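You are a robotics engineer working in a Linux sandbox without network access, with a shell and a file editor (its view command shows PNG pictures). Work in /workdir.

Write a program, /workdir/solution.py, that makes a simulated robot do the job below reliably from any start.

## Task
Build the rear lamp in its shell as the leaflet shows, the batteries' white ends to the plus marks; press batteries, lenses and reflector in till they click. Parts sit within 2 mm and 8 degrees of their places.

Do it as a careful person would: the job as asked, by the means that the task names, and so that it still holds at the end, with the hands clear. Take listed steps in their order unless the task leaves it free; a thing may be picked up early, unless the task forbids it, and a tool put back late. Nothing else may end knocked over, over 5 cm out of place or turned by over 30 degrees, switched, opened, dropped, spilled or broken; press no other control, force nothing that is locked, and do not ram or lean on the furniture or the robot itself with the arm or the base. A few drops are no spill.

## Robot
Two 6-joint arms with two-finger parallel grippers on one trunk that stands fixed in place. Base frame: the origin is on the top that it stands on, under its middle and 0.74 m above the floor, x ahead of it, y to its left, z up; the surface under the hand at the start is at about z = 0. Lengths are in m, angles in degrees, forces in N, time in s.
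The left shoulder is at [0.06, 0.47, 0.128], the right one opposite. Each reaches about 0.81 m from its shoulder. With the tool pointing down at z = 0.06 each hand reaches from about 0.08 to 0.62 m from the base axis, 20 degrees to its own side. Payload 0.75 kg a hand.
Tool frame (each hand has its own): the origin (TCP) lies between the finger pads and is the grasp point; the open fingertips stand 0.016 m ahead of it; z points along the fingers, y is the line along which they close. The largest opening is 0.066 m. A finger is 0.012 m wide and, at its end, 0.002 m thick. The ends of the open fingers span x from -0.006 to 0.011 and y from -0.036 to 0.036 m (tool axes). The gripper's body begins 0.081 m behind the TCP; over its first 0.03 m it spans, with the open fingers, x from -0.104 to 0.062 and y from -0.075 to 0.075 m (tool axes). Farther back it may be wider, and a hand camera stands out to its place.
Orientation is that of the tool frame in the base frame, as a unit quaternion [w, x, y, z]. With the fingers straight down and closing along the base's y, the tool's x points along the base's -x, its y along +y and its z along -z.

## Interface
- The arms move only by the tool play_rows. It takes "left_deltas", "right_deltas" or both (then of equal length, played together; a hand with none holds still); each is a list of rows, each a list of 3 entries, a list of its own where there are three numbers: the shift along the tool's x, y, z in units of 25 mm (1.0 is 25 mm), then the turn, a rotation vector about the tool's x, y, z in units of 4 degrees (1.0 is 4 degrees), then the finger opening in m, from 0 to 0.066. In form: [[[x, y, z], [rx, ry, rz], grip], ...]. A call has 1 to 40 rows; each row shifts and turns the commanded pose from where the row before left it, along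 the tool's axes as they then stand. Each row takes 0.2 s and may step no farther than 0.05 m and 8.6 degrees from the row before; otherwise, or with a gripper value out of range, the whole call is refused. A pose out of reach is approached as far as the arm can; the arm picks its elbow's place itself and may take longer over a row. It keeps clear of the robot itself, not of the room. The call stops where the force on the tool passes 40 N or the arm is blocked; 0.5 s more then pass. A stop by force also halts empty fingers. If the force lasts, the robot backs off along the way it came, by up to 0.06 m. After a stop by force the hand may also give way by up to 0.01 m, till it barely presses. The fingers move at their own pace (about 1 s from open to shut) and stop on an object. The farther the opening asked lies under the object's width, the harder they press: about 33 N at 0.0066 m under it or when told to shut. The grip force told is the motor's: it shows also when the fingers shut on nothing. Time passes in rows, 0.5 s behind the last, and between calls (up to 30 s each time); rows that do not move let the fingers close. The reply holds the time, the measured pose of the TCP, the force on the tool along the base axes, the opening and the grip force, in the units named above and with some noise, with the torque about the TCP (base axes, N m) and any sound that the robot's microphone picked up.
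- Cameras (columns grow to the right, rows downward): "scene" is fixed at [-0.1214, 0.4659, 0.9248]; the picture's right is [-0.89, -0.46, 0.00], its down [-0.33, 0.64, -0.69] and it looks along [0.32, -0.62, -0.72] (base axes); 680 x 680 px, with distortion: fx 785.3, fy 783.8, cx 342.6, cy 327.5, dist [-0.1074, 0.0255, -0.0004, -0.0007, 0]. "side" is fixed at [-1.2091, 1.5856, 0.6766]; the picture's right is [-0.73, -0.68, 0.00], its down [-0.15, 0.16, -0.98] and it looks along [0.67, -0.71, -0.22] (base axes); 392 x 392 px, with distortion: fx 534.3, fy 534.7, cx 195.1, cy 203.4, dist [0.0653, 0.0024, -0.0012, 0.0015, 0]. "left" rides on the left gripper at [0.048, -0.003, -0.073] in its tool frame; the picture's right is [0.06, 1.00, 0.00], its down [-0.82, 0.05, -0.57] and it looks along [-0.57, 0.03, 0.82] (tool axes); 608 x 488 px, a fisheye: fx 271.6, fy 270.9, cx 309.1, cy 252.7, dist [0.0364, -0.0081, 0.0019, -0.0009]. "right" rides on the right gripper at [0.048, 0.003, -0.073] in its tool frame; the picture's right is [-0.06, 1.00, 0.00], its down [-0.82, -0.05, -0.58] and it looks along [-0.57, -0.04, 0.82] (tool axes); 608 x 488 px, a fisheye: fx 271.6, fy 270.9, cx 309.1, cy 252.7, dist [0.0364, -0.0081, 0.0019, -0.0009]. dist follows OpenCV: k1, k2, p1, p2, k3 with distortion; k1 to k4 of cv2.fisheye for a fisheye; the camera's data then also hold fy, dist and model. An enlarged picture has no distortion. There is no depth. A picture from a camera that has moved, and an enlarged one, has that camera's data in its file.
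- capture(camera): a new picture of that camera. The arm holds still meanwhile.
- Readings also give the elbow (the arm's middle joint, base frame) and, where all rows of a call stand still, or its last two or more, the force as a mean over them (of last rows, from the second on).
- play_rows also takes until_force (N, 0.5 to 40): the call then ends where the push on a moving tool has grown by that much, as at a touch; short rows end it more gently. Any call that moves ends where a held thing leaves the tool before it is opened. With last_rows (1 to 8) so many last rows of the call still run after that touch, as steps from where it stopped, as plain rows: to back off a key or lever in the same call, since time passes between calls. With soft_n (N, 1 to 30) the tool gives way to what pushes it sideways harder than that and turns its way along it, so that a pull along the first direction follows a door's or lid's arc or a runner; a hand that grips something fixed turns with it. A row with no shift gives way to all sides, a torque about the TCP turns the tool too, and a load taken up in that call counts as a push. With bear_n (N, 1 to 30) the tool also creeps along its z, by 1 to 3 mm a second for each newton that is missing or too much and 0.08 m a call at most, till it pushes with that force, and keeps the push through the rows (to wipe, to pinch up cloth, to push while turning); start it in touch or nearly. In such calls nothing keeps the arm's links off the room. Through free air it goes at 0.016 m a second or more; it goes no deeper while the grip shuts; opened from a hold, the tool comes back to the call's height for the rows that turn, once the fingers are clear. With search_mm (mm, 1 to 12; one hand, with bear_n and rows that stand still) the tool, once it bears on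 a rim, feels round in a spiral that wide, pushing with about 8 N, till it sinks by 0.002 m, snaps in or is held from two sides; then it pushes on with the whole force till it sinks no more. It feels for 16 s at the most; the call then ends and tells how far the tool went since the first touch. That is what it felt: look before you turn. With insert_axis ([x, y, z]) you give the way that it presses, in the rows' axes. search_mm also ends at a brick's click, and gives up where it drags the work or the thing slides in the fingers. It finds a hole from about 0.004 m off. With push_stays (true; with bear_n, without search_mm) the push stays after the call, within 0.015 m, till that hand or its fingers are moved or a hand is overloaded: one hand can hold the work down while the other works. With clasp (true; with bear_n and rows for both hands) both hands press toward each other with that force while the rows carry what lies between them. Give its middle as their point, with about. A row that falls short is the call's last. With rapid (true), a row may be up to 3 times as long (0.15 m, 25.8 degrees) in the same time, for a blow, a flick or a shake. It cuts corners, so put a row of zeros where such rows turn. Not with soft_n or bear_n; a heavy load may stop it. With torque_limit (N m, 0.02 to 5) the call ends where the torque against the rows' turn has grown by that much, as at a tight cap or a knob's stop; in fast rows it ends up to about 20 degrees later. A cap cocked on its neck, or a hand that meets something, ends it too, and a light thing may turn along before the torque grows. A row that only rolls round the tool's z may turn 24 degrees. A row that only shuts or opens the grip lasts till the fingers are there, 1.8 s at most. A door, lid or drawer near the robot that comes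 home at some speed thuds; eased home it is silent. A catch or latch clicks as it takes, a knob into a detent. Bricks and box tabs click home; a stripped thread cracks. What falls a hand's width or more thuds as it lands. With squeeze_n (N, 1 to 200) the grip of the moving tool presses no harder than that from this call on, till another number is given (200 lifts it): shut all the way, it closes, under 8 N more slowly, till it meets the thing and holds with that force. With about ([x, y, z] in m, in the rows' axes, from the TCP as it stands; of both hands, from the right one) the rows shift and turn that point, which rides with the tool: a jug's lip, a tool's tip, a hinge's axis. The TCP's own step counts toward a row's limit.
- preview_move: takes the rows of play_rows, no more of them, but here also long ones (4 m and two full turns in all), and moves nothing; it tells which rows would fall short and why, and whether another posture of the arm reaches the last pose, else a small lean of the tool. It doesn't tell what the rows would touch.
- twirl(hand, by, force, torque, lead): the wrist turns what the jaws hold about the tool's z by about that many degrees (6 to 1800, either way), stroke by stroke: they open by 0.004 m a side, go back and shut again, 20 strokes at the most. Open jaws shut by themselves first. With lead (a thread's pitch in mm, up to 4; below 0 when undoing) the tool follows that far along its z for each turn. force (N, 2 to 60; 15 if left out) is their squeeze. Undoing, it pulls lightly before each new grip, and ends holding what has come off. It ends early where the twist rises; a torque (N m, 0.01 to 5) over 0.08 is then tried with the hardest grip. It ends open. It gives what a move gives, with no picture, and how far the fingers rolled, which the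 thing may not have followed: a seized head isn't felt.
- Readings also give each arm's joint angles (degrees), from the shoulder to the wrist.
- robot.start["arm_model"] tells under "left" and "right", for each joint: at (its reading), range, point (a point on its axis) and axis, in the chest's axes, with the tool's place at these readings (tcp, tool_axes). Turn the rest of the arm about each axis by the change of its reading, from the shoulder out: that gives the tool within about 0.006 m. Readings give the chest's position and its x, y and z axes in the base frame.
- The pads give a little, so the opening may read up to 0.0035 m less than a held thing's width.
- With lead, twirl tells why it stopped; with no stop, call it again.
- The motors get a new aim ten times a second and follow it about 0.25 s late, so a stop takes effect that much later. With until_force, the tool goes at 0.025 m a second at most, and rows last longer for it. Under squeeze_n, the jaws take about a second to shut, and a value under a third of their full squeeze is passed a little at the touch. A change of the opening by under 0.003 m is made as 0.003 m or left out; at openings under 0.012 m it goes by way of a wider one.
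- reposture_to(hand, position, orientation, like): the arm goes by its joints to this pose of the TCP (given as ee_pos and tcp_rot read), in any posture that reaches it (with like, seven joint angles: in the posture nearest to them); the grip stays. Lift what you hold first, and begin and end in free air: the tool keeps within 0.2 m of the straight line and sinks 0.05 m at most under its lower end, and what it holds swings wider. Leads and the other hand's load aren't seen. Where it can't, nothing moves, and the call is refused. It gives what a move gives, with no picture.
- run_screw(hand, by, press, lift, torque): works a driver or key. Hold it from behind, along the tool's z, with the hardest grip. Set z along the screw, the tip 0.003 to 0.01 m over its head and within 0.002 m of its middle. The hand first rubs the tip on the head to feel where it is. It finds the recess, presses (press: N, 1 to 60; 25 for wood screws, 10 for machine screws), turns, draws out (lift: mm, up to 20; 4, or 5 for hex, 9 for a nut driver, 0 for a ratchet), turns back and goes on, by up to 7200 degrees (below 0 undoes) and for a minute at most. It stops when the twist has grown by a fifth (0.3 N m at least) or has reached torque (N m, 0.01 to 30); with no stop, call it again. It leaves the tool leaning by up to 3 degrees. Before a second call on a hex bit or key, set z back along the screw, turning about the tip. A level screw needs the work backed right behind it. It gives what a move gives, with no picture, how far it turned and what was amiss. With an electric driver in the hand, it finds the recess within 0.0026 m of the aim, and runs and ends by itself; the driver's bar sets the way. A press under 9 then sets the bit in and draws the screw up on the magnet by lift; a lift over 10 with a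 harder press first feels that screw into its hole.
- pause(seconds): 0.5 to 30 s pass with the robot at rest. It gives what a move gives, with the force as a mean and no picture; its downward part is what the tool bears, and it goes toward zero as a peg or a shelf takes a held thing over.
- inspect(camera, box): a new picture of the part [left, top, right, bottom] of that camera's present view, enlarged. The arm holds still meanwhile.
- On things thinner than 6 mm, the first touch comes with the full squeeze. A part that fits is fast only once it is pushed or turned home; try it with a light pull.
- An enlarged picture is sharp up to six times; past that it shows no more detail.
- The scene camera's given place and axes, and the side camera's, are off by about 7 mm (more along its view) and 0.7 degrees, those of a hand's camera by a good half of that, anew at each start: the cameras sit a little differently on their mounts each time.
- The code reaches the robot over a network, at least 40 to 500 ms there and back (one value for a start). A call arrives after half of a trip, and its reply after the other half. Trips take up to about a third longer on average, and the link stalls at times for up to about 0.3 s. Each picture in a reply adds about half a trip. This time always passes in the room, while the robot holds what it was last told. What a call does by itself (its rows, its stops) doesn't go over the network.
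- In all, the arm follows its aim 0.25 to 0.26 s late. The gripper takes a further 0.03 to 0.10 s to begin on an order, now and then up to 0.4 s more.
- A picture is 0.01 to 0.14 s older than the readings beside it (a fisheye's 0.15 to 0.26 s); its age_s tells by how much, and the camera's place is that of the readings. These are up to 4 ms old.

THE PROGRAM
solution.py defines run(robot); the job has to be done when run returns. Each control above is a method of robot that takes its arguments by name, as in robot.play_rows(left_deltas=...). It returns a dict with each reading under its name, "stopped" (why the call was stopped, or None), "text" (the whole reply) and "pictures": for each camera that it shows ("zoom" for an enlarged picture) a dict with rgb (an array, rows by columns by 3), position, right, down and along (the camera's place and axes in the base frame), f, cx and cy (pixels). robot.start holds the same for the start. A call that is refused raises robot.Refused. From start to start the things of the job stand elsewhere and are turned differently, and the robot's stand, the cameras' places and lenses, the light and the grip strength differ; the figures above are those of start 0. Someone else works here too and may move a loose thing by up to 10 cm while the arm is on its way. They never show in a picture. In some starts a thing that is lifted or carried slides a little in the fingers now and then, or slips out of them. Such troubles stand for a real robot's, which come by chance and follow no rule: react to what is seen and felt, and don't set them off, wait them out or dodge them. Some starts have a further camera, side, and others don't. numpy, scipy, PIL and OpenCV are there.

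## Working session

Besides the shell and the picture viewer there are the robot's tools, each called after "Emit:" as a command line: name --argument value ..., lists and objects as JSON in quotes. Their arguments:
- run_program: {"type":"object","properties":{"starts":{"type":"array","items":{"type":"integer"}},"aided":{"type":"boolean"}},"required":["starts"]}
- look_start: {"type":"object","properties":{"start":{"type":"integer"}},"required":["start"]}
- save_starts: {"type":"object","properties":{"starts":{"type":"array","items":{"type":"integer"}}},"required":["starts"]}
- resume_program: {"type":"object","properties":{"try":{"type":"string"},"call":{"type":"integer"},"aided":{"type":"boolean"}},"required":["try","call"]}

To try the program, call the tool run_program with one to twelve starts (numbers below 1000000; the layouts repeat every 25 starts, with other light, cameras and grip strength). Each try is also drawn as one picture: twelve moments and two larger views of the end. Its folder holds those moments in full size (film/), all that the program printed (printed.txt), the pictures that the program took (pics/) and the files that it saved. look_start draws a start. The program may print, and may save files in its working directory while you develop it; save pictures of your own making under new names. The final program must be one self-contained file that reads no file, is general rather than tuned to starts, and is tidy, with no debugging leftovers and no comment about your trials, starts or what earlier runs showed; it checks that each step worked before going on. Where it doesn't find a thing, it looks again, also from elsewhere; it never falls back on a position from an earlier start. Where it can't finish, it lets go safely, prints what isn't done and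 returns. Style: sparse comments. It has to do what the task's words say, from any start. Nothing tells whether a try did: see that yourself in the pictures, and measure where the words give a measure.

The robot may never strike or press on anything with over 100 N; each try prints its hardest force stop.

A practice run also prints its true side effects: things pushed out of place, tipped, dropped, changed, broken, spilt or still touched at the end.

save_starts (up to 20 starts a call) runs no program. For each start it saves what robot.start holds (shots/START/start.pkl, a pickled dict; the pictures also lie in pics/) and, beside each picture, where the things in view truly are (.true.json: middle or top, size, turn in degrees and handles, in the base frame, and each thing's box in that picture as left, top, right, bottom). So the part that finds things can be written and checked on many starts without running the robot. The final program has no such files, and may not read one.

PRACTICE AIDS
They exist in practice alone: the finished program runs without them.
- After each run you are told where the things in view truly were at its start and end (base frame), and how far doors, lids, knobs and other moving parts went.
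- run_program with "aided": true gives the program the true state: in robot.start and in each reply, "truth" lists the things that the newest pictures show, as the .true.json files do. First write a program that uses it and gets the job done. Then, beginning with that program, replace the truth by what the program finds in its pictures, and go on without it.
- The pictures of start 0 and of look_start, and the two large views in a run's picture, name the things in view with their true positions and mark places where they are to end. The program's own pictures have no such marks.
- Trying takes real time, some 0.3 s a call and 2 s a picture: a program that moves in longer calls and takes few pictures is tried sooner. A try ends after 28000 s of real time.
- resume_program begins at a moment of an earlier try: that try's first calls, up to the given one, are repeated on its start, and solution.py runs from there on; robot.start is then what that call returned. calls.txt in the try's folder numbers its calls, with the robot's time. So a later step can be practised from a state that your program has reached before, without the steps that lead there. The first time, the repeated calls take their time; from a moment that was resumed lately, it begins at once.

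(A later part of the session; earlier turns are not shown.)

Emit:
run_program --starts '[137,138,139,140,141,142,143,144,145,146,147,148]'

```text
start 137: the program ran to its end; ended at 978 s after 532 calls; force stops 0; side effects: none; picture: runs/059_start137/film.png
truly, at the start (base frame, m): circuit board middle [0.125, -0.085, 0.006], turned -61.0 degrees; mirror cup middle [0.359, -0.06, 0.009], turned -65.0 degrees; mirror cup middle [0.244, -0.188, 0.009], turned 83.0 degrees; lamp button middle [0.354, -0.134, 0.01], turned 161.0 degrees; battery middle [0.232, -0.297, 0.009], turned -59.0 degrees; side lens middle [0.416, -0.401, 0.007], turned 71.0 degrees; battery middle [0.222, -0.364, 0.009], turned -98.0 degrees; side lens middle [0.415, -0.201, 0.007], turned 97.0 degrees; lamp lens middle [0.115, -0.29, 0.011], turned 152.0 degrees; reflector middle [0.431, -0.054, 0.015], turned 128.0 degrees; scrap tray middle [0.295, 0.032, 0.011], turned -90.0 degrees; thumb nut middle [0.277, 0.138, 0.013], turned -90.0 degrees; thumb nut middle [0.222, 0.138, 0.013], turned -90.0 degrees; worn jockey wheel middle [0.47, 0.003, 0.003], turned -90.0 degrees; worn jockey wheel middle [0.47, 0.065, 0.003], turned -90.0 degrees; new jockey wheel middle [0.238, 0.22, 0.015], turned -90.0 degrees
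truly, at the end (base frame, m): circuit board middle [0.344, -0.259, 0.018], turned -90.0 degrees; mirror cup middle [0.345, -0.281, 0.019], turned -34.0 degrees; mirror cup middle [0.345, -0.237, 0.019], turned 159.0 degrees; lamp button middle [0.345, -0.259, 0.027], turned -108.0 degrees; battery middle [0.317, -0.235, 0.016], turned -90.0 degrees; side lens middle [0.33, -0.198, 0.018], turned 90.0 degrees; battery middle [0.317, -0.284, 0.016], turned -90.0 degrees; side lens middle [0.33, -0.321, 0.018], turned -90.0 degrees; lamp lens middle [0.344, -0.26, 0.018], turned -90.0 degrees; reflector middle [0.317, -0.26, 0.018], turned 90.0 degrees; lamp shell middle [0.33, -0.26, 0.012], turned -90.0 degrees; new jockey wheel middle [0.238, 0.305, 0.015], turned -90.0 degrees; leaflet middle [0.62, -0.267, 0.133], turned -88.0 degrees; new jockey wheel middle [0.238, 0.22, 0.015], turned -90.0 degrees; scrap tray middle [0.295, 0.032, 0.011], turned -90.0 degrees; worn jockey wheel middle [0.47, 0.003, 0.003], turned -90.0 degrees
The rear lamp is built.

start 138: the program ran to its end; ended at 1106 s after 600 calls; force stops 0; side effects: none; picture: runs/059_start138/film.png
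truly, at the start (base frame, m): circuit board middle [0.165, -0.224, 0.008], turned 62.0 degrees; mirror cup middle [0.334, -0.497, 0.005], turned -72.0 degrees; mirror cup middle [0.314, -0.372, 0.009], turned 91.0 degrees; lamp button middle [0.259, -0.156, 0.01], turned -134.0 degrees; battery middle [0.233, -0.337, 0.009], turned -93.0 degrees; side lens middle [0.456, -0.227, 0.007], turned -30.0 degrees; battery middle [0.25, -0.276, 0.009], turned -100.0 degrees; side lens middle [0.164, -0.121, 0.003], turned -91.0 degrees; lamp lens middle [0.353, -0.039, 0.015], turned 96.0 degrees; reflector middle [0.429, -0.331, 0.015], turned -103.0 degrees; scrap tray middle [0.295, 0.082, 0.011], turned -90.0 degrees; thumb nut middle [0.277, 0.188, 0.013], turned -90.0 degrees; lamp shell middle [0.33, -0.21, 0.012], turned -90.0 degrees; worn jockey wheel middle [0.47, 0.053, 0.003], turned -90.0 degrees; thumb nut middle [0.222, 0.188, 0.013], turned -90.0 degrees; worn jockey wheel middle [0.47, 0.115, 0.003], turned -90.0 degrees
truly, at the end (base frame, m): circuit board middle [0.344, -0.21, 0.018], turned -90.0 degrees; mirror cup middle [0.344, -0.232, 0.019], turned 141.0 degrees; mirror cup middle [0.344, -0.188, 0.019], turned -149.0 degrees; lamp button middle [0.344, -0.21, 0.027], turned 92.0 degrees; battery middle [0.317, -0.186, 0.017], turned -90.0 degrees; side lens middle [0.33, -0.272, 0.018], turned -90.0 degrees; battery middle [0.317, -0.235, 0.017], turned -90.0 degrees; side lens middle [0.33, -0.149, 0.018], turned 90.0 degrees; lamp lens middle [0.344, -0.21, 0.018], turned 90.0 degrees; reflector middle [0.317, -0.21, 0.018], turned -90.0 degrees; lamp shell middle [0.33, -0.21, 0.012], turned -90.0 degrees; new jockey wheel middle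 [0.238, 0.355, 0.015], turned -90.0 degrees; new jockey wheel middle [0.238, 0.27, 0.015], turned -90.0 degrees; leaflet middle [0.603, -0.245, 0.133], turned -93.0 degrees; thumb nut middle [0.277, 0.188, 0.013], turned -90.0 degrees; scrap tray middle [0.295, 0.082, 0.011], turned -90.0 degrees
The rear lamp is built.

start 139: the program ran to its end; ended at 1099 s after 578 calls; force stops 0; side effects: none; picture: runs/059_start139/film.png
truly, at the start (base frame, m): circuit board middle [0.103, -0.235, 0.006], turned 113.0 degrees; mirror cup middle [0.291, 0.001, 0.007], turned -57.0 degrees; mirror cup middle [0.265, -0.042, 0.009], turned -126.0 degrees; lamp button middle [0.249, -0.187, 0.01], turned -27.0 degrees; battery middle [0.346, -0.347, 0.009], turned -98.0 degrees; side lens middle [0.428, -0.255, 0.007], turned 33.0 degrees; battery middle [0.313, -0.341, 0.009], turned -84.0 degrees; side lens middle [0.508, -0.003, 0.003], turned 78.0 degrees; lamp lens middle [0.423, -0.118, 0.015], turned -91.0 degrees; reflector middle [0.296, -0.085, 0.015], turned -180.0 degrees; scrap tray middle [0.295, 0.082, 0.011], turned -90.0 degrees; thumb nut middle [0.277, 0.188, 0.013], turned -90.0 degrees; worn jockey wheel middle [0.47, 0.053, 0.003], turned -90.0 degrees; lamp shell middle [0.33, -0.21, 0.012], turned -90.0 degrees; thumb nut middle [0.222, 0.188, 0.013], turned -90.0 degrees; worn jockey wheel middle [0.47, 0.115, 0.003], turned -90.0 degrees
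truly, at the end (base frame, m): circuit board middle [0.344, -0.21, 0.018], turned -90.0 degrees; mirror cup middle [0.344, -0.188, 0.019], turned -45.0 degrees; mirror cup middle [0.344, -0.232, 0.019], turned -6.0 degrees; lamp button middle [0.344, -0.21, 0.027], turned 122.0 degrees; battery middle [0.317, -0.185, 0.016], turned -90.0 degrees; side lens middle [0.331, -0.148, 0.018], turned 90.0 degrees; battery middle [0.317, -0.234, 0.016], turned -90.0 degrees; side lens middle [0.33, -0.271, 0.018], turned -90.0 degrees; lamp lens middle [0.344, -0.21, 0.018], turned -90.0 degrees; reflector middle [0.317, -0.21, 0.018], turned 90.0 degrees; lamp shell middle [0.33, -0.21, 0.012], turned -90.0 degrees; new jockey wheel middle [0.238, 0.355, 0.015], turned -90.0 degrees; new jockey wheel middle [0.238, 0.27, 0.015], turned -90.0 degrees; leaflet middle [0.594, -0.269, 0.133], turned -92.0 degrees; thumb nut middle [0.277, 0.188, 0.013], turned -90.0 degrees; scrap tray middle [0.295, 0.082, 0.011], turned -90.0 degrees
The rear lamp is built.

start 140: the program ran to its end; ended at 1096 s after 569 calls; force stops 0; side effects: none; picture: runs/059_start140/film.png
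truly, at the start (base frame, m): circuit board middle [0.25, -0.26, 0.01], turned 108.0 degrees; mirror cup middle [0.273, -0.01, 0.009], turned -109.0 degrees; mirror cup middle [0.237, -0.007, 0.009], turned -169.0 degrees; lamp button middle [0.147, -0.284, 0.006], turned -151.0 degrees; battery middle [0.218, -0.355, 0.014], turned -90.0 degrees; side lens middle [0.421, -0.2, 0.007], turned -13.0 degrees; battery middle [0.263, -0.365, 0.014], turned -97.0 degrees; side lens middle [0.267, -0.114, 0.007], turned -178.0 degrees; lamp lens middle [0.455, -0.049, 0.015], turned 97.0 degrees; reflector middle [0.355, -0.356, 0.015], turned -156.0 degrees; new jockey wheel middle [0.238, 0.355, 0.015], turned -90.0 degrees; leaflet middle [0.614, -0.292, 0.133], turned -88.0 degrees; lamp shell middle [0.33, -0.21, 0.012], turned -90.0 degrees; cage plate middle [0.44, 0.222, 0.014], turned -90.0 degrees; new jockey wheel middle [0.238, 0.27, 0.015], turned -90.0 degrees; leaflet middle [0.629, 0.25, 0.133], turned -90.0 degrees
truly, at the end (base frame, m): circuit board middle [0.344, -0.209, 0.018], turned -90.0 degrees; mirror cup middle [0.345, -0.187, 0.019], turned -110.0 degrees; mirror cup middle [0.344, -0.231, 0.019], turned -157.0 degrees; lamp button middle [0.344, -0.209, 0.027], turned 89.0 degrees; battery middle [0.317, -0.234, 0.016], turned -90.0 degrees; side lens middle [0.33, -0.148, 0.018], turned 90.0 degrees; battery middle [0.317, -0.185, 0.017], turned -90.0 degrees; side lens middle [0.33, -0.271, 0.018], turned -90.0 degrees; lamp lens middle [0.344, -0.21, 0.018], turned 90.0 degrees; reflector middle [0.317, -0.21, 0.018], turned 90.0 degrees; lamp shell middle [0.33, -0.21, 0.012], turned -90.0 degrees; leaflet middle [0.614, -0.292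, 0.133], turned -88.0 degrees; new jockey wheel middle [0.238, 0.355, 0.015], turned -90.0 degrees; scrap tray middle [0.295, 0.082, 0.011], turned -90.0 degrees; worn jockey wheel middle [0.47, 0.053, 0.003], turned -90.0 degrees; cage plate middle [0.44, 0.222, 0.014], turned -90.0 degrees
The rear lamp is built.

start 141: the program ran to its end; ended at 903 s after 552 calls; force stops 0; side effects: none; picture: runs/059_start141/film.png
truly, at the start (base frame, m): circuit board middle [0.069, -0.196, 0.006], turned -139.0 degrees; mirror cup middle [0.431, -0.029, 0.009], turned 103.0 degrees; mirror cup middle [0.258, -0.224, 0.009], turned 92.0 degrees; lamp button middle [0.322, -0.109, 0.01], turned -97.0 degrees; battery middle [0.297, -0.353, 0.009], turned -102.0 degrees; side lens middle [0.387, -0.097, 0.007], turned -44.0 degrees; battery middle [0.262, -0.355, 0.014], turned -90.0 degrees; side lens middle [0.358, -0.334, 0.007], turned 47.0 degrees; lamp lens middle [0.133, -0.047, 0.011], turned 3.0 degrees; reflector middle [0.388, -0.423, 0.014], turned -126.0 degrees; new jockey wheel middle [0.238, 0.355, 0.015], turned -90.0 degrees; lamp shell middle [0.33, -0.21, 0.012], turned -90.0 degrees; cage plate middle [0.44, 0.222, 0.014], turned -90.0 degrees; new jockey wheel middle [0.238, 0.27, 0.015], turned -90.0 degrees; leaflet middle [0.629, 0.25, 0.133], turned -90.0 degrees; thumb nut middle [0.277, 0.188, 0.013], turned -90.0 degrees
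truly, at the end (base frame, m): circuit board middle [0.344, -0.21, 0.018], turned -90.0 degrees; mirror cup middle [0.344, -0.188, 0.019], turned 147.0 degrees; mirror cup middle [0.344, -0.232, 0.019], turned -134.0 degrees; lamp button middle [0.344, -0.209, 0.027], turned -18.0 degrees; battery middle [0.317, -0.234, 0.016], turned -90.0 degrees; side lens middle [0.33, -0.148, 0.018], turned 90.0 degrees; battery middle [0.317, -0.185, 0.016], turned -90.0 degrees; side lens middle [0.33, -0.271, 0.018], turned -90.0 degrees; lamp lens middle [0.344, -0.21, 0.018], turned -90.0 degrees; reflector middle [0.317, -0.21, 0.018], turned 90.0 degrees; lamp shell middle [0.33, -0.21, 0.012], turned -90.0 degrees; new jockey wheel middle [0.238, 0.355, 0.015], turned -90.0 degrees; leaflet middle [0.628, -0.237, 0.133], turned -91.0 degrees; scrap tray middle [0.295, 0.082, 0.011], turned -90.0 degrees; worn jockey wheel middle [0.47, 0.053, 0.003], turned -90.0 degrees; cage plate middle [0.44, 0.222, 0.014], turned -90.0 degrees
The rear lamp is built.

start 142: the program ran to its end; ended at 1019 s after 563 calls; force stops 0; side effects: none; picture: runs/059_start142/film.png
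truly, at the start (base frame, m): circuit board middle [0.181, -0.144, 0.006], turned -90.0 degrees; mirror cup middle [0.339, -0.079, 0.009], turned 162.0 degrees; mirror cup middle [0.506, -0.063, 0.005], turned -89.0 degrees; lamp button middle [0.289, -0.442, 0.006], turned -38.0 degrees; battery middle [0.236, -0.237, 0.009], turned -105.0 degrees; side lens middle [0.185, -0.352, 0.006], turned 180.0 degrees; battery middle [0.364, -0.359, 0.009], turned -91.0 degrees; side lens middle [0.416, -0.18, 0.007], turned 138.0 degrees; lamp lens middle [0.407, -0.325, 0.015], turned 100.0 degrees; reflector middle [0.097, -0.205, 0.011], turned 126.0 degrees; new jockey wheel middle [0.238, 0.355, 0.015], turned -90.0 degrees; cage plate middle [0.44, 0.222, 0.014], turned -90.0 degrees; new jockey wheel middle [0.238, 0.27, 0.015], turned -90.0 degrees; leaflet middle [0.629, 0.25, 0.133], turned -90.0 degrees; thumb nut middle [0.277, 0.188, 0.013], turned -90.0 degrees; sixteen-tooth cog middle [0.168, 0.71, 0.021], turned -90.0 degrees
truly, at the end (base frame, m): circuit board middle [0.344, -0.209, 0.018], turned -90.0 degrees; mirror cup middle [0.345, -0.187, 0.019], turned 117.0 degrees; mirror cup middle [0.344, -0.231, 0.019], turned 17.0 degrees; lamp button middle [0.344, -0.209, 0.027], turned -144.0 degrees; battery middle [0.317, -0.234, 0.016], turned -90.0 degrees; side lens middle [0.331, -0.148, 0.018], turned 90.0 degrees; battery middle [0.317, -0.185, 0.016], turned -90.0 degrees; side lens middle [0.331, -0.271, 0.018], turned -90.0 degrees; lamp lens middle [0.344, -0.21, 0.018], turned 90.0 degrees; reflector middle [0.317, -0.21, 0.018], turned -90.0 degrees; lamp shell middle [0.331, -0.21, 0.012], turned -90.0 degrees; new jockey wheel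 middle [0.238, 0.355, 0.015], turned -90.0 degrees; leaflet middle [0.632, -0.204, 0.133], turned -91.0 degrees; cage plate middle [0.44, 0.222, 0.014], turned -90.0 degrees; new jockey wheel middle [0.238, 0.27, 0.015], turned -90.0 degrees; scrap tray middle [0.295, 0.082, 0.011], turned -90.0 degrees
The rear lamp is built.

start 143: the program ran to its end; ended at 1131 s after 629 calls; force stops 0; side effects: none; picture: runs/059_start143/film.png
truly, at the start (base frame, m): circuit board middle [0.139, -0.1, 0.006], turned 89.0 degrees; mirror cup middle [0.258, -0.171, 0.009], turned -149.0 degrees; mirror cup middle [0.317, -0.051, 0.009], turned 143.0 degrees; lamp button middle [0.402, -0.449, 0.006], turned 168.0 degrees; battery middle [0.235, -0.373, 0.009], turned -91.0 degrees; side lens middle [0.102, -0.296, 0.003], turned 164.0 degrees; battery middle [0.337, -0.347, 0.009], turned -104.0 degrees; side lens middle [0.259, -0.292, 0.007], turned 77.0 degrees; lamp lens middle [0.436, -0.044, 0.015], turned 77.0 degrees; reflector middle [0.458, -0.338, 0.015], turned -81.0 degrees; lamp shell middle [0.33, -0.21, 0.012], turned -90.0 degrees; new jockey wheel middle [0.238, 0.355, 0.015], turned -90.0 degrees; cage plate middle [0.44, 0.222, 0.014], turned -90.0 degrees; new jockey wheel middle [0.238, 0.27, 0.015], turned -90.0 degrees; leaflet middle [0.599, -0.299, 0.133], turned -91.0 degrees; leaflet middle [0.629, 0.25, 0.133], turned -90.0 degrees
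truly, at the end (base frame, m): circuit board middle [0.344, -0.21, 0.018], turned -90.0 degrees; mirror cup middle [0.344, -0.232, 0.019], turned 15.0 degrees; mirror cup middle [0.345, -0.188, 0.019], turned -24.0 degrees; lamp button middle [0.344, -0.21, 0.027], turned -147.0 degrees; battery middle [0.317, -0.185, 0.016], turned -90.0 degrees; side lens middle [0.331, -0.148, 0.018], turned 90.0 degrees; battery middle [0.317, -0.234, 0.016], turned -90.0 degrees; side lens middle [0.331, -0.271, 0.018], turned -90.0 degrees; lamp lens middle [0.344, -0.209, 0.018], turned -90.0 degrees; reflector middle [0.317, -0.209, 0.018], turned -90.0 degrees; lamp shell middle [0.331, -0.209, 0.012], turned -90.0 degrees; leaflet middle [0.599, -0.299, 0.133], turned -91.0 degrees; new jockey wheel middle [0.238, 0.355, 0.015], turned -90.0 degrees; scrap tray middle [0.295, 0.082, 0.011], turned -90.0 degrees; worn jockey wheel middle [0.47, 0.053, 0.003], turned -90.0 degrees; cage plate middle [0.44, 0.222, 0.014], turned -90.0 degrees
The rear lamp is built.

start 144: the program ran to its end; ended at 1110 s after 853 calls; force stops 0; side effects: none; picture: runs/059_start144/film.png
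truly, at the start (base frame, m): circuit board middle [0.277, -0.034, 0.015], turned -30.0 degrees; mirror cup middle [0.122, -0.072, 0.005], turned 94.0 degrees; mirror cup middle [0.297, -0.32, 0.009], turned -87.0 degrees; lamp button middle [0.41, -0.377, 0.01], turned -91.0 degrees; battery middle [0.219, -0.335, 0.014], turned -90.0 degrees; side lens middle [0.082, -0.232, 0.003], turned -77.0 degrees; battery middle [0.317, -0.37, 0.009], turned -105.0 degrees; side lens middle [0.406, -0.116, 0.007], turned 135.0 degrees; lamp lens middle [0.112, -0.164, 0.011], turned -167.0 degrees; reflector middle [0.115, -0.32, 0.011], turned 133.0 degrees; new jockey wheel middle [0.238, 0.355, 0.015], turned -90.0 degrees; cage plate middle [0.44, 0.222, 0.014], turned -90.0 degrees; new jockey wheel middle [0.238, 0.27, 0.015], turned -90.0 degrees; leaflet middle [0.629, 0.25, 0.133], turned -90.0 degrees; thumb nut middle [0.277, 0.188, 0.013], turned -90.0 degrees; leaflet middle [0.595, -0.306, 0.133], turned -94.0 degrees
truly, at the end (base frame, m): circuit board middle [0.344, -0.21, 0.018], turned -90.0 degrees; mirror cup middle [0.344, -0.232, 0.019], turned -115.0 degrees; mirror cup middle [0.344, -0.188, 0.019], turned 3.0 degrees; lamp button middle [0.344, -0.21, 0.027], turned 105.0 degrees; battery middle [0.317, -0.185, 0.016], turned -90.0 degrees; side lens middle [0.33, -0.148, 0.018], turned 90.0 degrees; battery middle [0.317, -0.234, 0.016], turned -90.0 degrees; side lens middle [0.33, -0.271, 0.018], turned -90.0 degrees; lamp lens middle [0.344, -0.21, 0.018], turned -90.0 degrees; reflector middle [0.317, -0.21, 0.018], turned 90.0 degrees; lamp shell middle [0.33, -0.21, 0.012], turned -90.0 degrees; new jockey wheel middle [0.238,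 0.355, 0.015], turned -90.0 degrees; leaflet middle [0.595, -0.306, 0.133], turned -94.0 degrees; cage plate middle [0.44, 0.222, 0.014], turned -90.0 degrees; new jockey wheel middle [0.238, 0.27, 0.015], turned -90.0 degrees; scrap tray middle [0.295, 0.082, 0.011], turned -90.0 degrees
The rear lamp is built.

start 145: the program ran to its end; ended at 1001 s after 549 calls; force stops 0; side effects: none; picture: runs/059_start145/film.png
truly, at the start (base frame, m): circuit board middle [0.169, -0.211, 0.006], turned -83.0 degrees; mirror cup middle [0.252, -0.276, 0.009], turned 45.0 degrees; mirror cup middle [0.406, -0.25, 0.009], turned -71.0 degrees; lamp button middle [0.264, -0.074, 0.01], turned -161.0 degrees; battery middle [0.218, -0.355, 0.014], turned -90.0 degrees; side lens middle [0.407, -0.187, 0.007], turned -48.0 degrees; battery middle [0.332, -0.348, 0.009], turned -67.0 degrees; side lens middle [0.437, -0.405, 0.007], turned -78.0 degrees; lamp lens middle [0.421, -0.085, 0.015], turned -68.0 degrees; reflector middle [0.296, -0.427, 0.014], turned -21.0 degrees; new jockey wheel middle [0.238, 0.355, 0.015], turned -90.0 degrees; lamp shell middle [0.33, -0.21, 0.012], turned -90.0 degrees; cage plate middle [0.44, 0.222, 0.014], turned -90.0 degrees; new jockey wheel middle [0.238, 0.27, 0.015], turned -90.0 degrees; leaflet middle [0.629, 0.25, 0.133], turned -90.0 degrees; thumb nut middle [0.277, 0.188, 0.013], turned -90.0 degrees
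truly, at the end (base frame, m): circuit board middle [0.344, -0.209, 0.018], turned -90.0 degrees; mirror cup middle [0.345, -0.187, 0.019], turned -16.0 degrees; mirror cup middle [0.345, -0.231, 0.019], turned 153.0 degrees; lamp button middle [0.344, -0.209, 0.027], turned -176.0 degrees; battery middle [0.317, -0.185, 0.017], turned -90.0 degrees; side lens middle [0.331, -0.271, 0.018], turned -90.0 degrees; battery middle [0.317, -0.234, 0.016], turned -90.0 degrees; side lens middle [0.331, -0.148, 0.018], turned 90.0 degrees; lamp lens middle [0.344, -0.209, 0.018], turned -90.0 degrees; reflector middle [0.317, -0.209, 0.018], turned -90.0 degrees; lamp shell middle [0.331, -0.209, 0.012], turned -90.0 degrees; leaflet middle [0.613, -0.231, 0.133], turned -87.0 degrees; new jockey wheel middle [0.238, 0.355, 0.015], turned -90.0 degrees; scrap tray middle [0.295, 0.082, 0.011], turned -90.0 degrees; worn jockey wheel middle [0.47, 0.053, 0.003], turned -90.0 degrees; cage plate middle [0.44, 0.222, 0.014], turned -90.0 degrees
The rear lamp is built.

start 146: the program ran to its end; ended at 867 s after 535 calls; force stops 0; side effects: none; picture: runs/059_start146/film.png
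truly, at the start (base frame, m): circuit board middle [0.189, -0.139, 0.016], turned -113.0 degrees; mirror cup middle [0.224, -0.272, 0.009], turned -11.0 degrees; mirror cup middle [0.109, -0.123, 0.005], turned 161.0 degrees; lamp button middle [0.356, -0.254, 0.01], turned -9.0 degrees; battery middle [0.18, -0.285, 0.009], turned -111.0 degrees; side lens middle [0.363, -0.217, 0.007], turned -92.0 degrees; battery middle [0.263, -0.397, 0.009], turned -71.0 degrees; side lens middle [0.37, -0.151, 0.007], turned 130.0 degrees; lamp lens middle [0.359, -0.071, 0.015], turned 26.0 degrees; reflector middle [0.339, -0.454, 0.015], turned 55.0 degrees; new jockey wheel middle [0.188, 0.305, 0.015], turned -90.0 degrees; lamp shell middle [0.28, -0.26, 0.012], turned -90.0 degrees; leaflet middle [0.579, 0.2, 0.133], turned -90.0 degrees; cage plate middle [0.39, 0.172, 0.014], turned -90.0 degrees; new jockey wheel middle [0.188, 0.22, 0.015], turned -90.0 degrees; leaflet middle [0.544, -0.281, 0.133], turned -90.0 degrees
truly, at the end (base frame, m): circuit board middle [0.295, -0.26, 0.018], turned -90.0 degrees; lamp button middle [0.295, -0.26, 0.027], turned 94.0 degrees; battery middle [0.267, -0.235, 0.017], turned -90.0 degrees; side lens middle [0.28, -0.198, 0.018], turned 90.0 degrees; side lens middle [0.281, -0.321, 0.018], turned -90.0 degrees; lamp lens middle [0.294, -0.259, 0.018], turned -90.0 degrees; reflector middle [0.267, -0.26, 0.018], turned 90.0 degrees; lamp shell middle [0.281, -0.26, 0.012], turned -90.0 degrees; leaflet middle [0.544, -0.281, 0.133], turned -90.0 degrees; scrap tray middle [0.245, 0.032, 0.011], turned -90.0 degrees; new jockey wheel middle [0.188, 0.305, 0.015], turned -90.0 degrees; worn jockey wheel middle [0.42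, 0.003, 0.003], turned -90.0 degrees; leaflet middle [0.579, 0.2, 0.133], turned -90.0 degrees; cage plate middle [0.39, 0.172, 0.014], turned -90.0 degrees; new jockey wheel middle [0.188, 0.22, 0.015], turned -90.0 degrees; worn jockey wheel middle [0.42, 0.065, 0.003], turned -90.0 degrees
Trying again: the fingers missed the circuit board.
The rear lamp is built.

start 147: the program ran to its end; ended at 1120 s after 675 calls; force stops 0; side effects: none; picture: runs/059_start147/film.png
truly, at the start (base frame, m): circuit board middle [0.322, -0.08, 0.016], turned -56.0 degrees; mirror cup middle [0.223, -0.194, 0.009], turned 73.0 degrees; mirror cup middle [0.402, 0.042, 0.005], turned -32.0 degrees; lamp button middle [0.423, 0.01, 0.006], turned 92.0 degrees; battery middle [0.236, -0.291, 0.009], turned -82.0 degrees; side lens middle [0.406, -0.242, 0.007], turned 14.0 degrees; battery middle [0.38, -0.349, 0.009], turned -86.0 degrees; side lens middle [0.436, -0.184, 0.007], turned -115.0 degrees; lamp lens middle [0.413, -0.084, 0.015], turned 80.0 degrees; reflector middle [0.113, -0.29, 0.011], turned 142.0 degrees; new jockey wheel middle [0.238, 0.355, 0.015], turned -90.0 degrees; cage plate middle [0.44, 0.222, 0.014], turned -90.0 degrees; new jockey wheel middle [0.238, 0.27, 0.015], turned -90.0 degrees; lamp shell middle [0.33, -0.21, 0.012], turned -90.0 degrees; leaflet middle [0.629, 0.25, 0.133], turned -90.0 degrees; thumb nut middle [0.277, 0.188, 0.013], turned -90.0 degrees
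truly, at the end (base frame, m): circuit board middle [0.344, -0.209, 0.018], turned -90.0 degrees; mirror cup middle [0.344, -0.187, 0.019], turned -81.0 degrees; mirror cup middle [0.344, -0.231, 0.019], turned -1.0 degrees; lamp button middle [0.344, -0.209, 0.027], turned 137.0 degrees; battery middle [0.317, -0.185, 0.017], turned -90.0 degrees; side lens middle [0.33, -0.271, 0.018], turned -90.0 degrees; battery middle [0.317, -0.234, 0.016], turned -90.0 degrees; side lens middle [0.33, -0.148, 0.018], turned 90.0 degrees; lamp lens middle [0.344, -0.21, 0.018], turned 90.0 degrees; reflector middle [0.317, -0.21, 0.018], turned -90.0 degrees; lamp shell middle [0.33, -0.21, 0.012], turned -90.0 degrees; new jockey wheel middle [0.238, 0.355, 0.015], turned -90.0 degrees; leaflet middle [0.598, -0.242, 0.133], turned -93.0 degrees; cage plate middle [0.44, 0.222, 0.014], turned -90.0 degrees; new jockey wheel middle [0.238, 0.27, 0.015], turned -90.0 degrees; scrap tray middle [0.295, 0.082, 0.011], turned -90.0 degrees
Trying again: the mirror cup has gone.
The rear lamp is built.

start 148: the program ran to its end; ended at 1259 s after 750 calls; force stops 0; side effects: none; picture: runs/059_start148/film.png
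truly, at the start (base frame, m): circuit board middle [0.184, -0.086, 0.01], turned -9.0 degrees; mirror cup middle [0.355, 0.006, 0.005], turned 34.0 degrees; mirror cup middle [0.093, -0.072, 0.005], turned -43.0 degrees; lamp button middle [0.305, -0.313, 0.01], turned 103.0 degrees; battery middle [0.245, -0.268, 0.009], turned -87.0 degrees; side lens middle [0.422, -0.119, 0.007], turned -80.0 degrees; battery middle [0.262, -0.355, 0.014], turned -90.0 degrees; side lens middle [0.43, -0.041, 0.007], turned 122.0 degrees; lamp lens middle [0.421, -0.255, 0.015], turned 85.0 degrees; reflector middle [0.339, -0.421, 0.015], turned 103.0 degrees; scrap tray middle [0.295, 0.082, 0.011], turned -90.0 degrees; thumb nut middle [0.277, 0.188, 0.013], turned -90.0 degrees; worn jockey wheel middle [0.47, 0.053, 0.003], turned -90.0 degrees; lamp shell middle [0.33, -0.21, 0.012], turned -90.0 degrees; thumb nut middle [0.222, 0.188, 0.013], turned -90.0 degrees; worn jockey wheel middle [0.47, 0.115, 0.003], turned -90.0 degrees
truly, at the end (base frame, m): circuit board middle [0.344, -0.21, 0.018], turned -90.0 degrees; mirror cup middle [0.344, -0.231, 0.019], turned 9.0 degrees; mirror cup middle [0.344, -0.188, 0.019], turned 140.0 degrees; lamp button middle [0.344, -0.21, 0.027], turned 60.0 degrees; battery middle [0.316, -0.235, 0.016], turned -90.0 degrees; side lens middle [0.33, -0.272, 0.018], turned -90.0 degrees; battery middle [0.316, -0.186, 0.017], turned -90.0 degrees; side lens middle [0.33, -0.149, 0.018], turned 90.0 degrees; lamp lens middle [0.344, -0.21, 0.018], turned 90.0 degrees; reflector middle [0.316, -0.21, 0.018], turned -90.0 degrees; lamp shell middle [0.33, -0.21, 0.012], turned -90.0 degrees; new jockey wheel middle [0.238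, 0.355, 0.015], turned -90.0 degrees; new jockey wheel middle [0.238, 0.27, 0.015], turned -90.0 degrees; leaflet middle [0.604, -0.239, 0.133], turned -86.0 degrees; thumb nut middle [0.277, 0.188, 0.013], turned -90.0 degrees; scrap tray middle [0.295, 0.082, 0.011], turned -90.0 degrees
The rear lamp is built.
```

```bash
cd /workdir; cat inner.py | head -30; python3 inner.py runs/059_start*; for s in 144 146 147 148; do echo == $s; grep "TROUBLE\|restage" runs/059_start$s/log.txt | cut -c1-120; grep -c preview runs/059_start$s/calls.txt; done; awk '$1>=19 && $1<=23' runs/059_start146/log.txt | grep -v "saw\|SLID" | cut -c1-150
```

```text
import sys,glob,cv2,numpy as np
out=[]
for d in sys.argv[1:]:
    best=None
    for f in sorted(glob.glob(d+'/pics/*_zoom.png')):
        im=cv2.imread(f); s=cv2.resize(im,(300,300),interpolation=cv2.INTER_AREA); h=cv2.cvtColor(s,cv2.COLOR_BGR2HSV).astype(int)
        H,S,V=h[...,0],h[...,1],h[...,2]
        red=(((H<6)|(H>172))&(S>140)&(V>60)).mean(); green=((H>50)&(H<90)&(S>90)&(V>40)).mean(); blue=((H>95)&(H<115)&(S>80)&(V>50)).mean(); yel=((H>20)&(H<35)&(S>140)&(V>120)).mean()
        if red>0.05 and blue>0.005 and best: break
        if green>0.015 and blue>0.02 and yel>0.0005 and red<0.02: best=f
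    print(d,best); out.append(best)
ims=[]
for f in out:
    im=cv2.resize(cv2.imread(f),(480,480),interpolation=cv2.INTER_AREA); cv2.putText(im,f.split('/')[1][4:]+' '+f.split('/')[-1][:3],(5,20),0,0.6,(255,0,255),2); ims.append(im)
while len(ims)%4: ims.append(np.zeros_like(ims[0]))
cv2.imwrite('v/inner.png',np.vstack([np.hstack(ims[i:i+4]) for i in range(0,len(ims),4)]))
runs/059_start137 runs/059_start137/pics/335_zoom.png
runs/059_start138 runs/059_start138/pics/258_zoom.png
runs/059_start139 runs/059_start139/pics/338_zoom.png
runs/059_start140 runs/059_start140/pics/324_zoom.png
runs/059_start141 runs/059_start141/pics/337_zoom.png
runs/059_start142 runs/059_start142/pics/309_zoom.png
runs/059_start143 runs/059_start143/pics/237_zoom.png
runs/059_start144 runs/059_start144/pics/310_zoom.png
runs/059_start145 runs/059_start145/pics/305_zoom.png
runs/059_start146 runs/059_start146/pics/002_zoom.png
runs/059_start147 runs/059_start147/pics/402_zoom.png
runs/059_start148 None
== 144
 90   restage 3.05 0.00
105   restage 0.05 5.01
122   restage 0.49 5.17
263
== 146
 20 TROUBLE the fingers missed the circuit board
105   restage 0.07 7.00
109   restage 0.06 7.00
13
== 147
 40 TROUBLE the mirror cup has gone
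124   restage 0.02 5.34
142   restage 0.08 5.09
14
== 148
107 TROUBLE reflector did not seat
107   restage 11.96 0.01
115 TROUBLE reflector did not seat
115   restage 11.14 0.01
137   restage 0.04 5.19
154   restage 0.26 5.18
18
 19   ways [(0.31, [0.0, 0.1, 1.0]), (0.14, [0.0, 0.1, 1.0])]
 19   preview [70.   29.17 92.18 -0.66 83.41  4.82] every row is in reach
 19 circuit board [ 180.96 -137.96   13.66] cost 4.23 tilt 27.07
 20   over 0.73 [-0.39  0.17  0.56  0.46  0.21  0.05]
 20   at [-0.14  0.29 -1.3   0.13 -0.09 -0.13] [0.3 1.4 2.7]
 20   at [ 0.08  0.54  0.74  0.29 -0.14 -0.07] [-0.2 -1.1  1.8]
 20   width 15.80 33.30 [-0.02  0.21  1.08  0.17 -0.12 -0.08]
 20 TROUBLE the fingers missed the circuit board
 21   ways [(0.36, [0.0, 0.1, 1.0]), (0.17, [0.0, 0.1, 1.0])]
 21   preview [69.99 29.04 92.19 -0.69 83.31  4.8 ] every row is in reach
 21 circuit board [ 181.27 -137.56   14.24] cost 3.22 tilt 26.86
 22   over 0.74 [-0.43 -0.15  0.01  0.17  0.42 -0.01]
 22   at [-0.43  0.14 -0.46  0.01  0.01 -0.03] [0.5 0.9 3.2]
 22   width 10.80 32.80 [ 0.3  -0.18 -0.86 -0.1  -0.17 -0.01]
 23   held 0.73 [ 0.1  -0.09 -0.26  0.27 -0.24  0.06]
 23   held 0.73 [ 0.11 -0.09 -0.26  0.27 -0.25  0.06]
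 23   held 0.73 [ 0.11 -0.09 -0.26  0.27 -0.25  0.06][ WARN:0@14.019] global loadsave.cpp:275 findDecoder imread_(''): can't open/read file: check file path/integrity
Traceback (most recent call last):
  File "/workdir/inner.py", line 14, in <module>
    im=cv2.resize(cv2.imread(f),(480,480),interpolation=cv2.INTER_AREA); cv2.putText(im,f.split('/')[1][4:]+' '+f.split('/')[-1][:3],(5,20),0,0.6,(255,0,255),2); ims.append(im)
cv2.error: OpenCV(4.12.0) /io/opencv/modules/imgproc/src/resize.cpp:4208: error: (-215:Assertion failed) !ssize.empty() in function 'resize'
```

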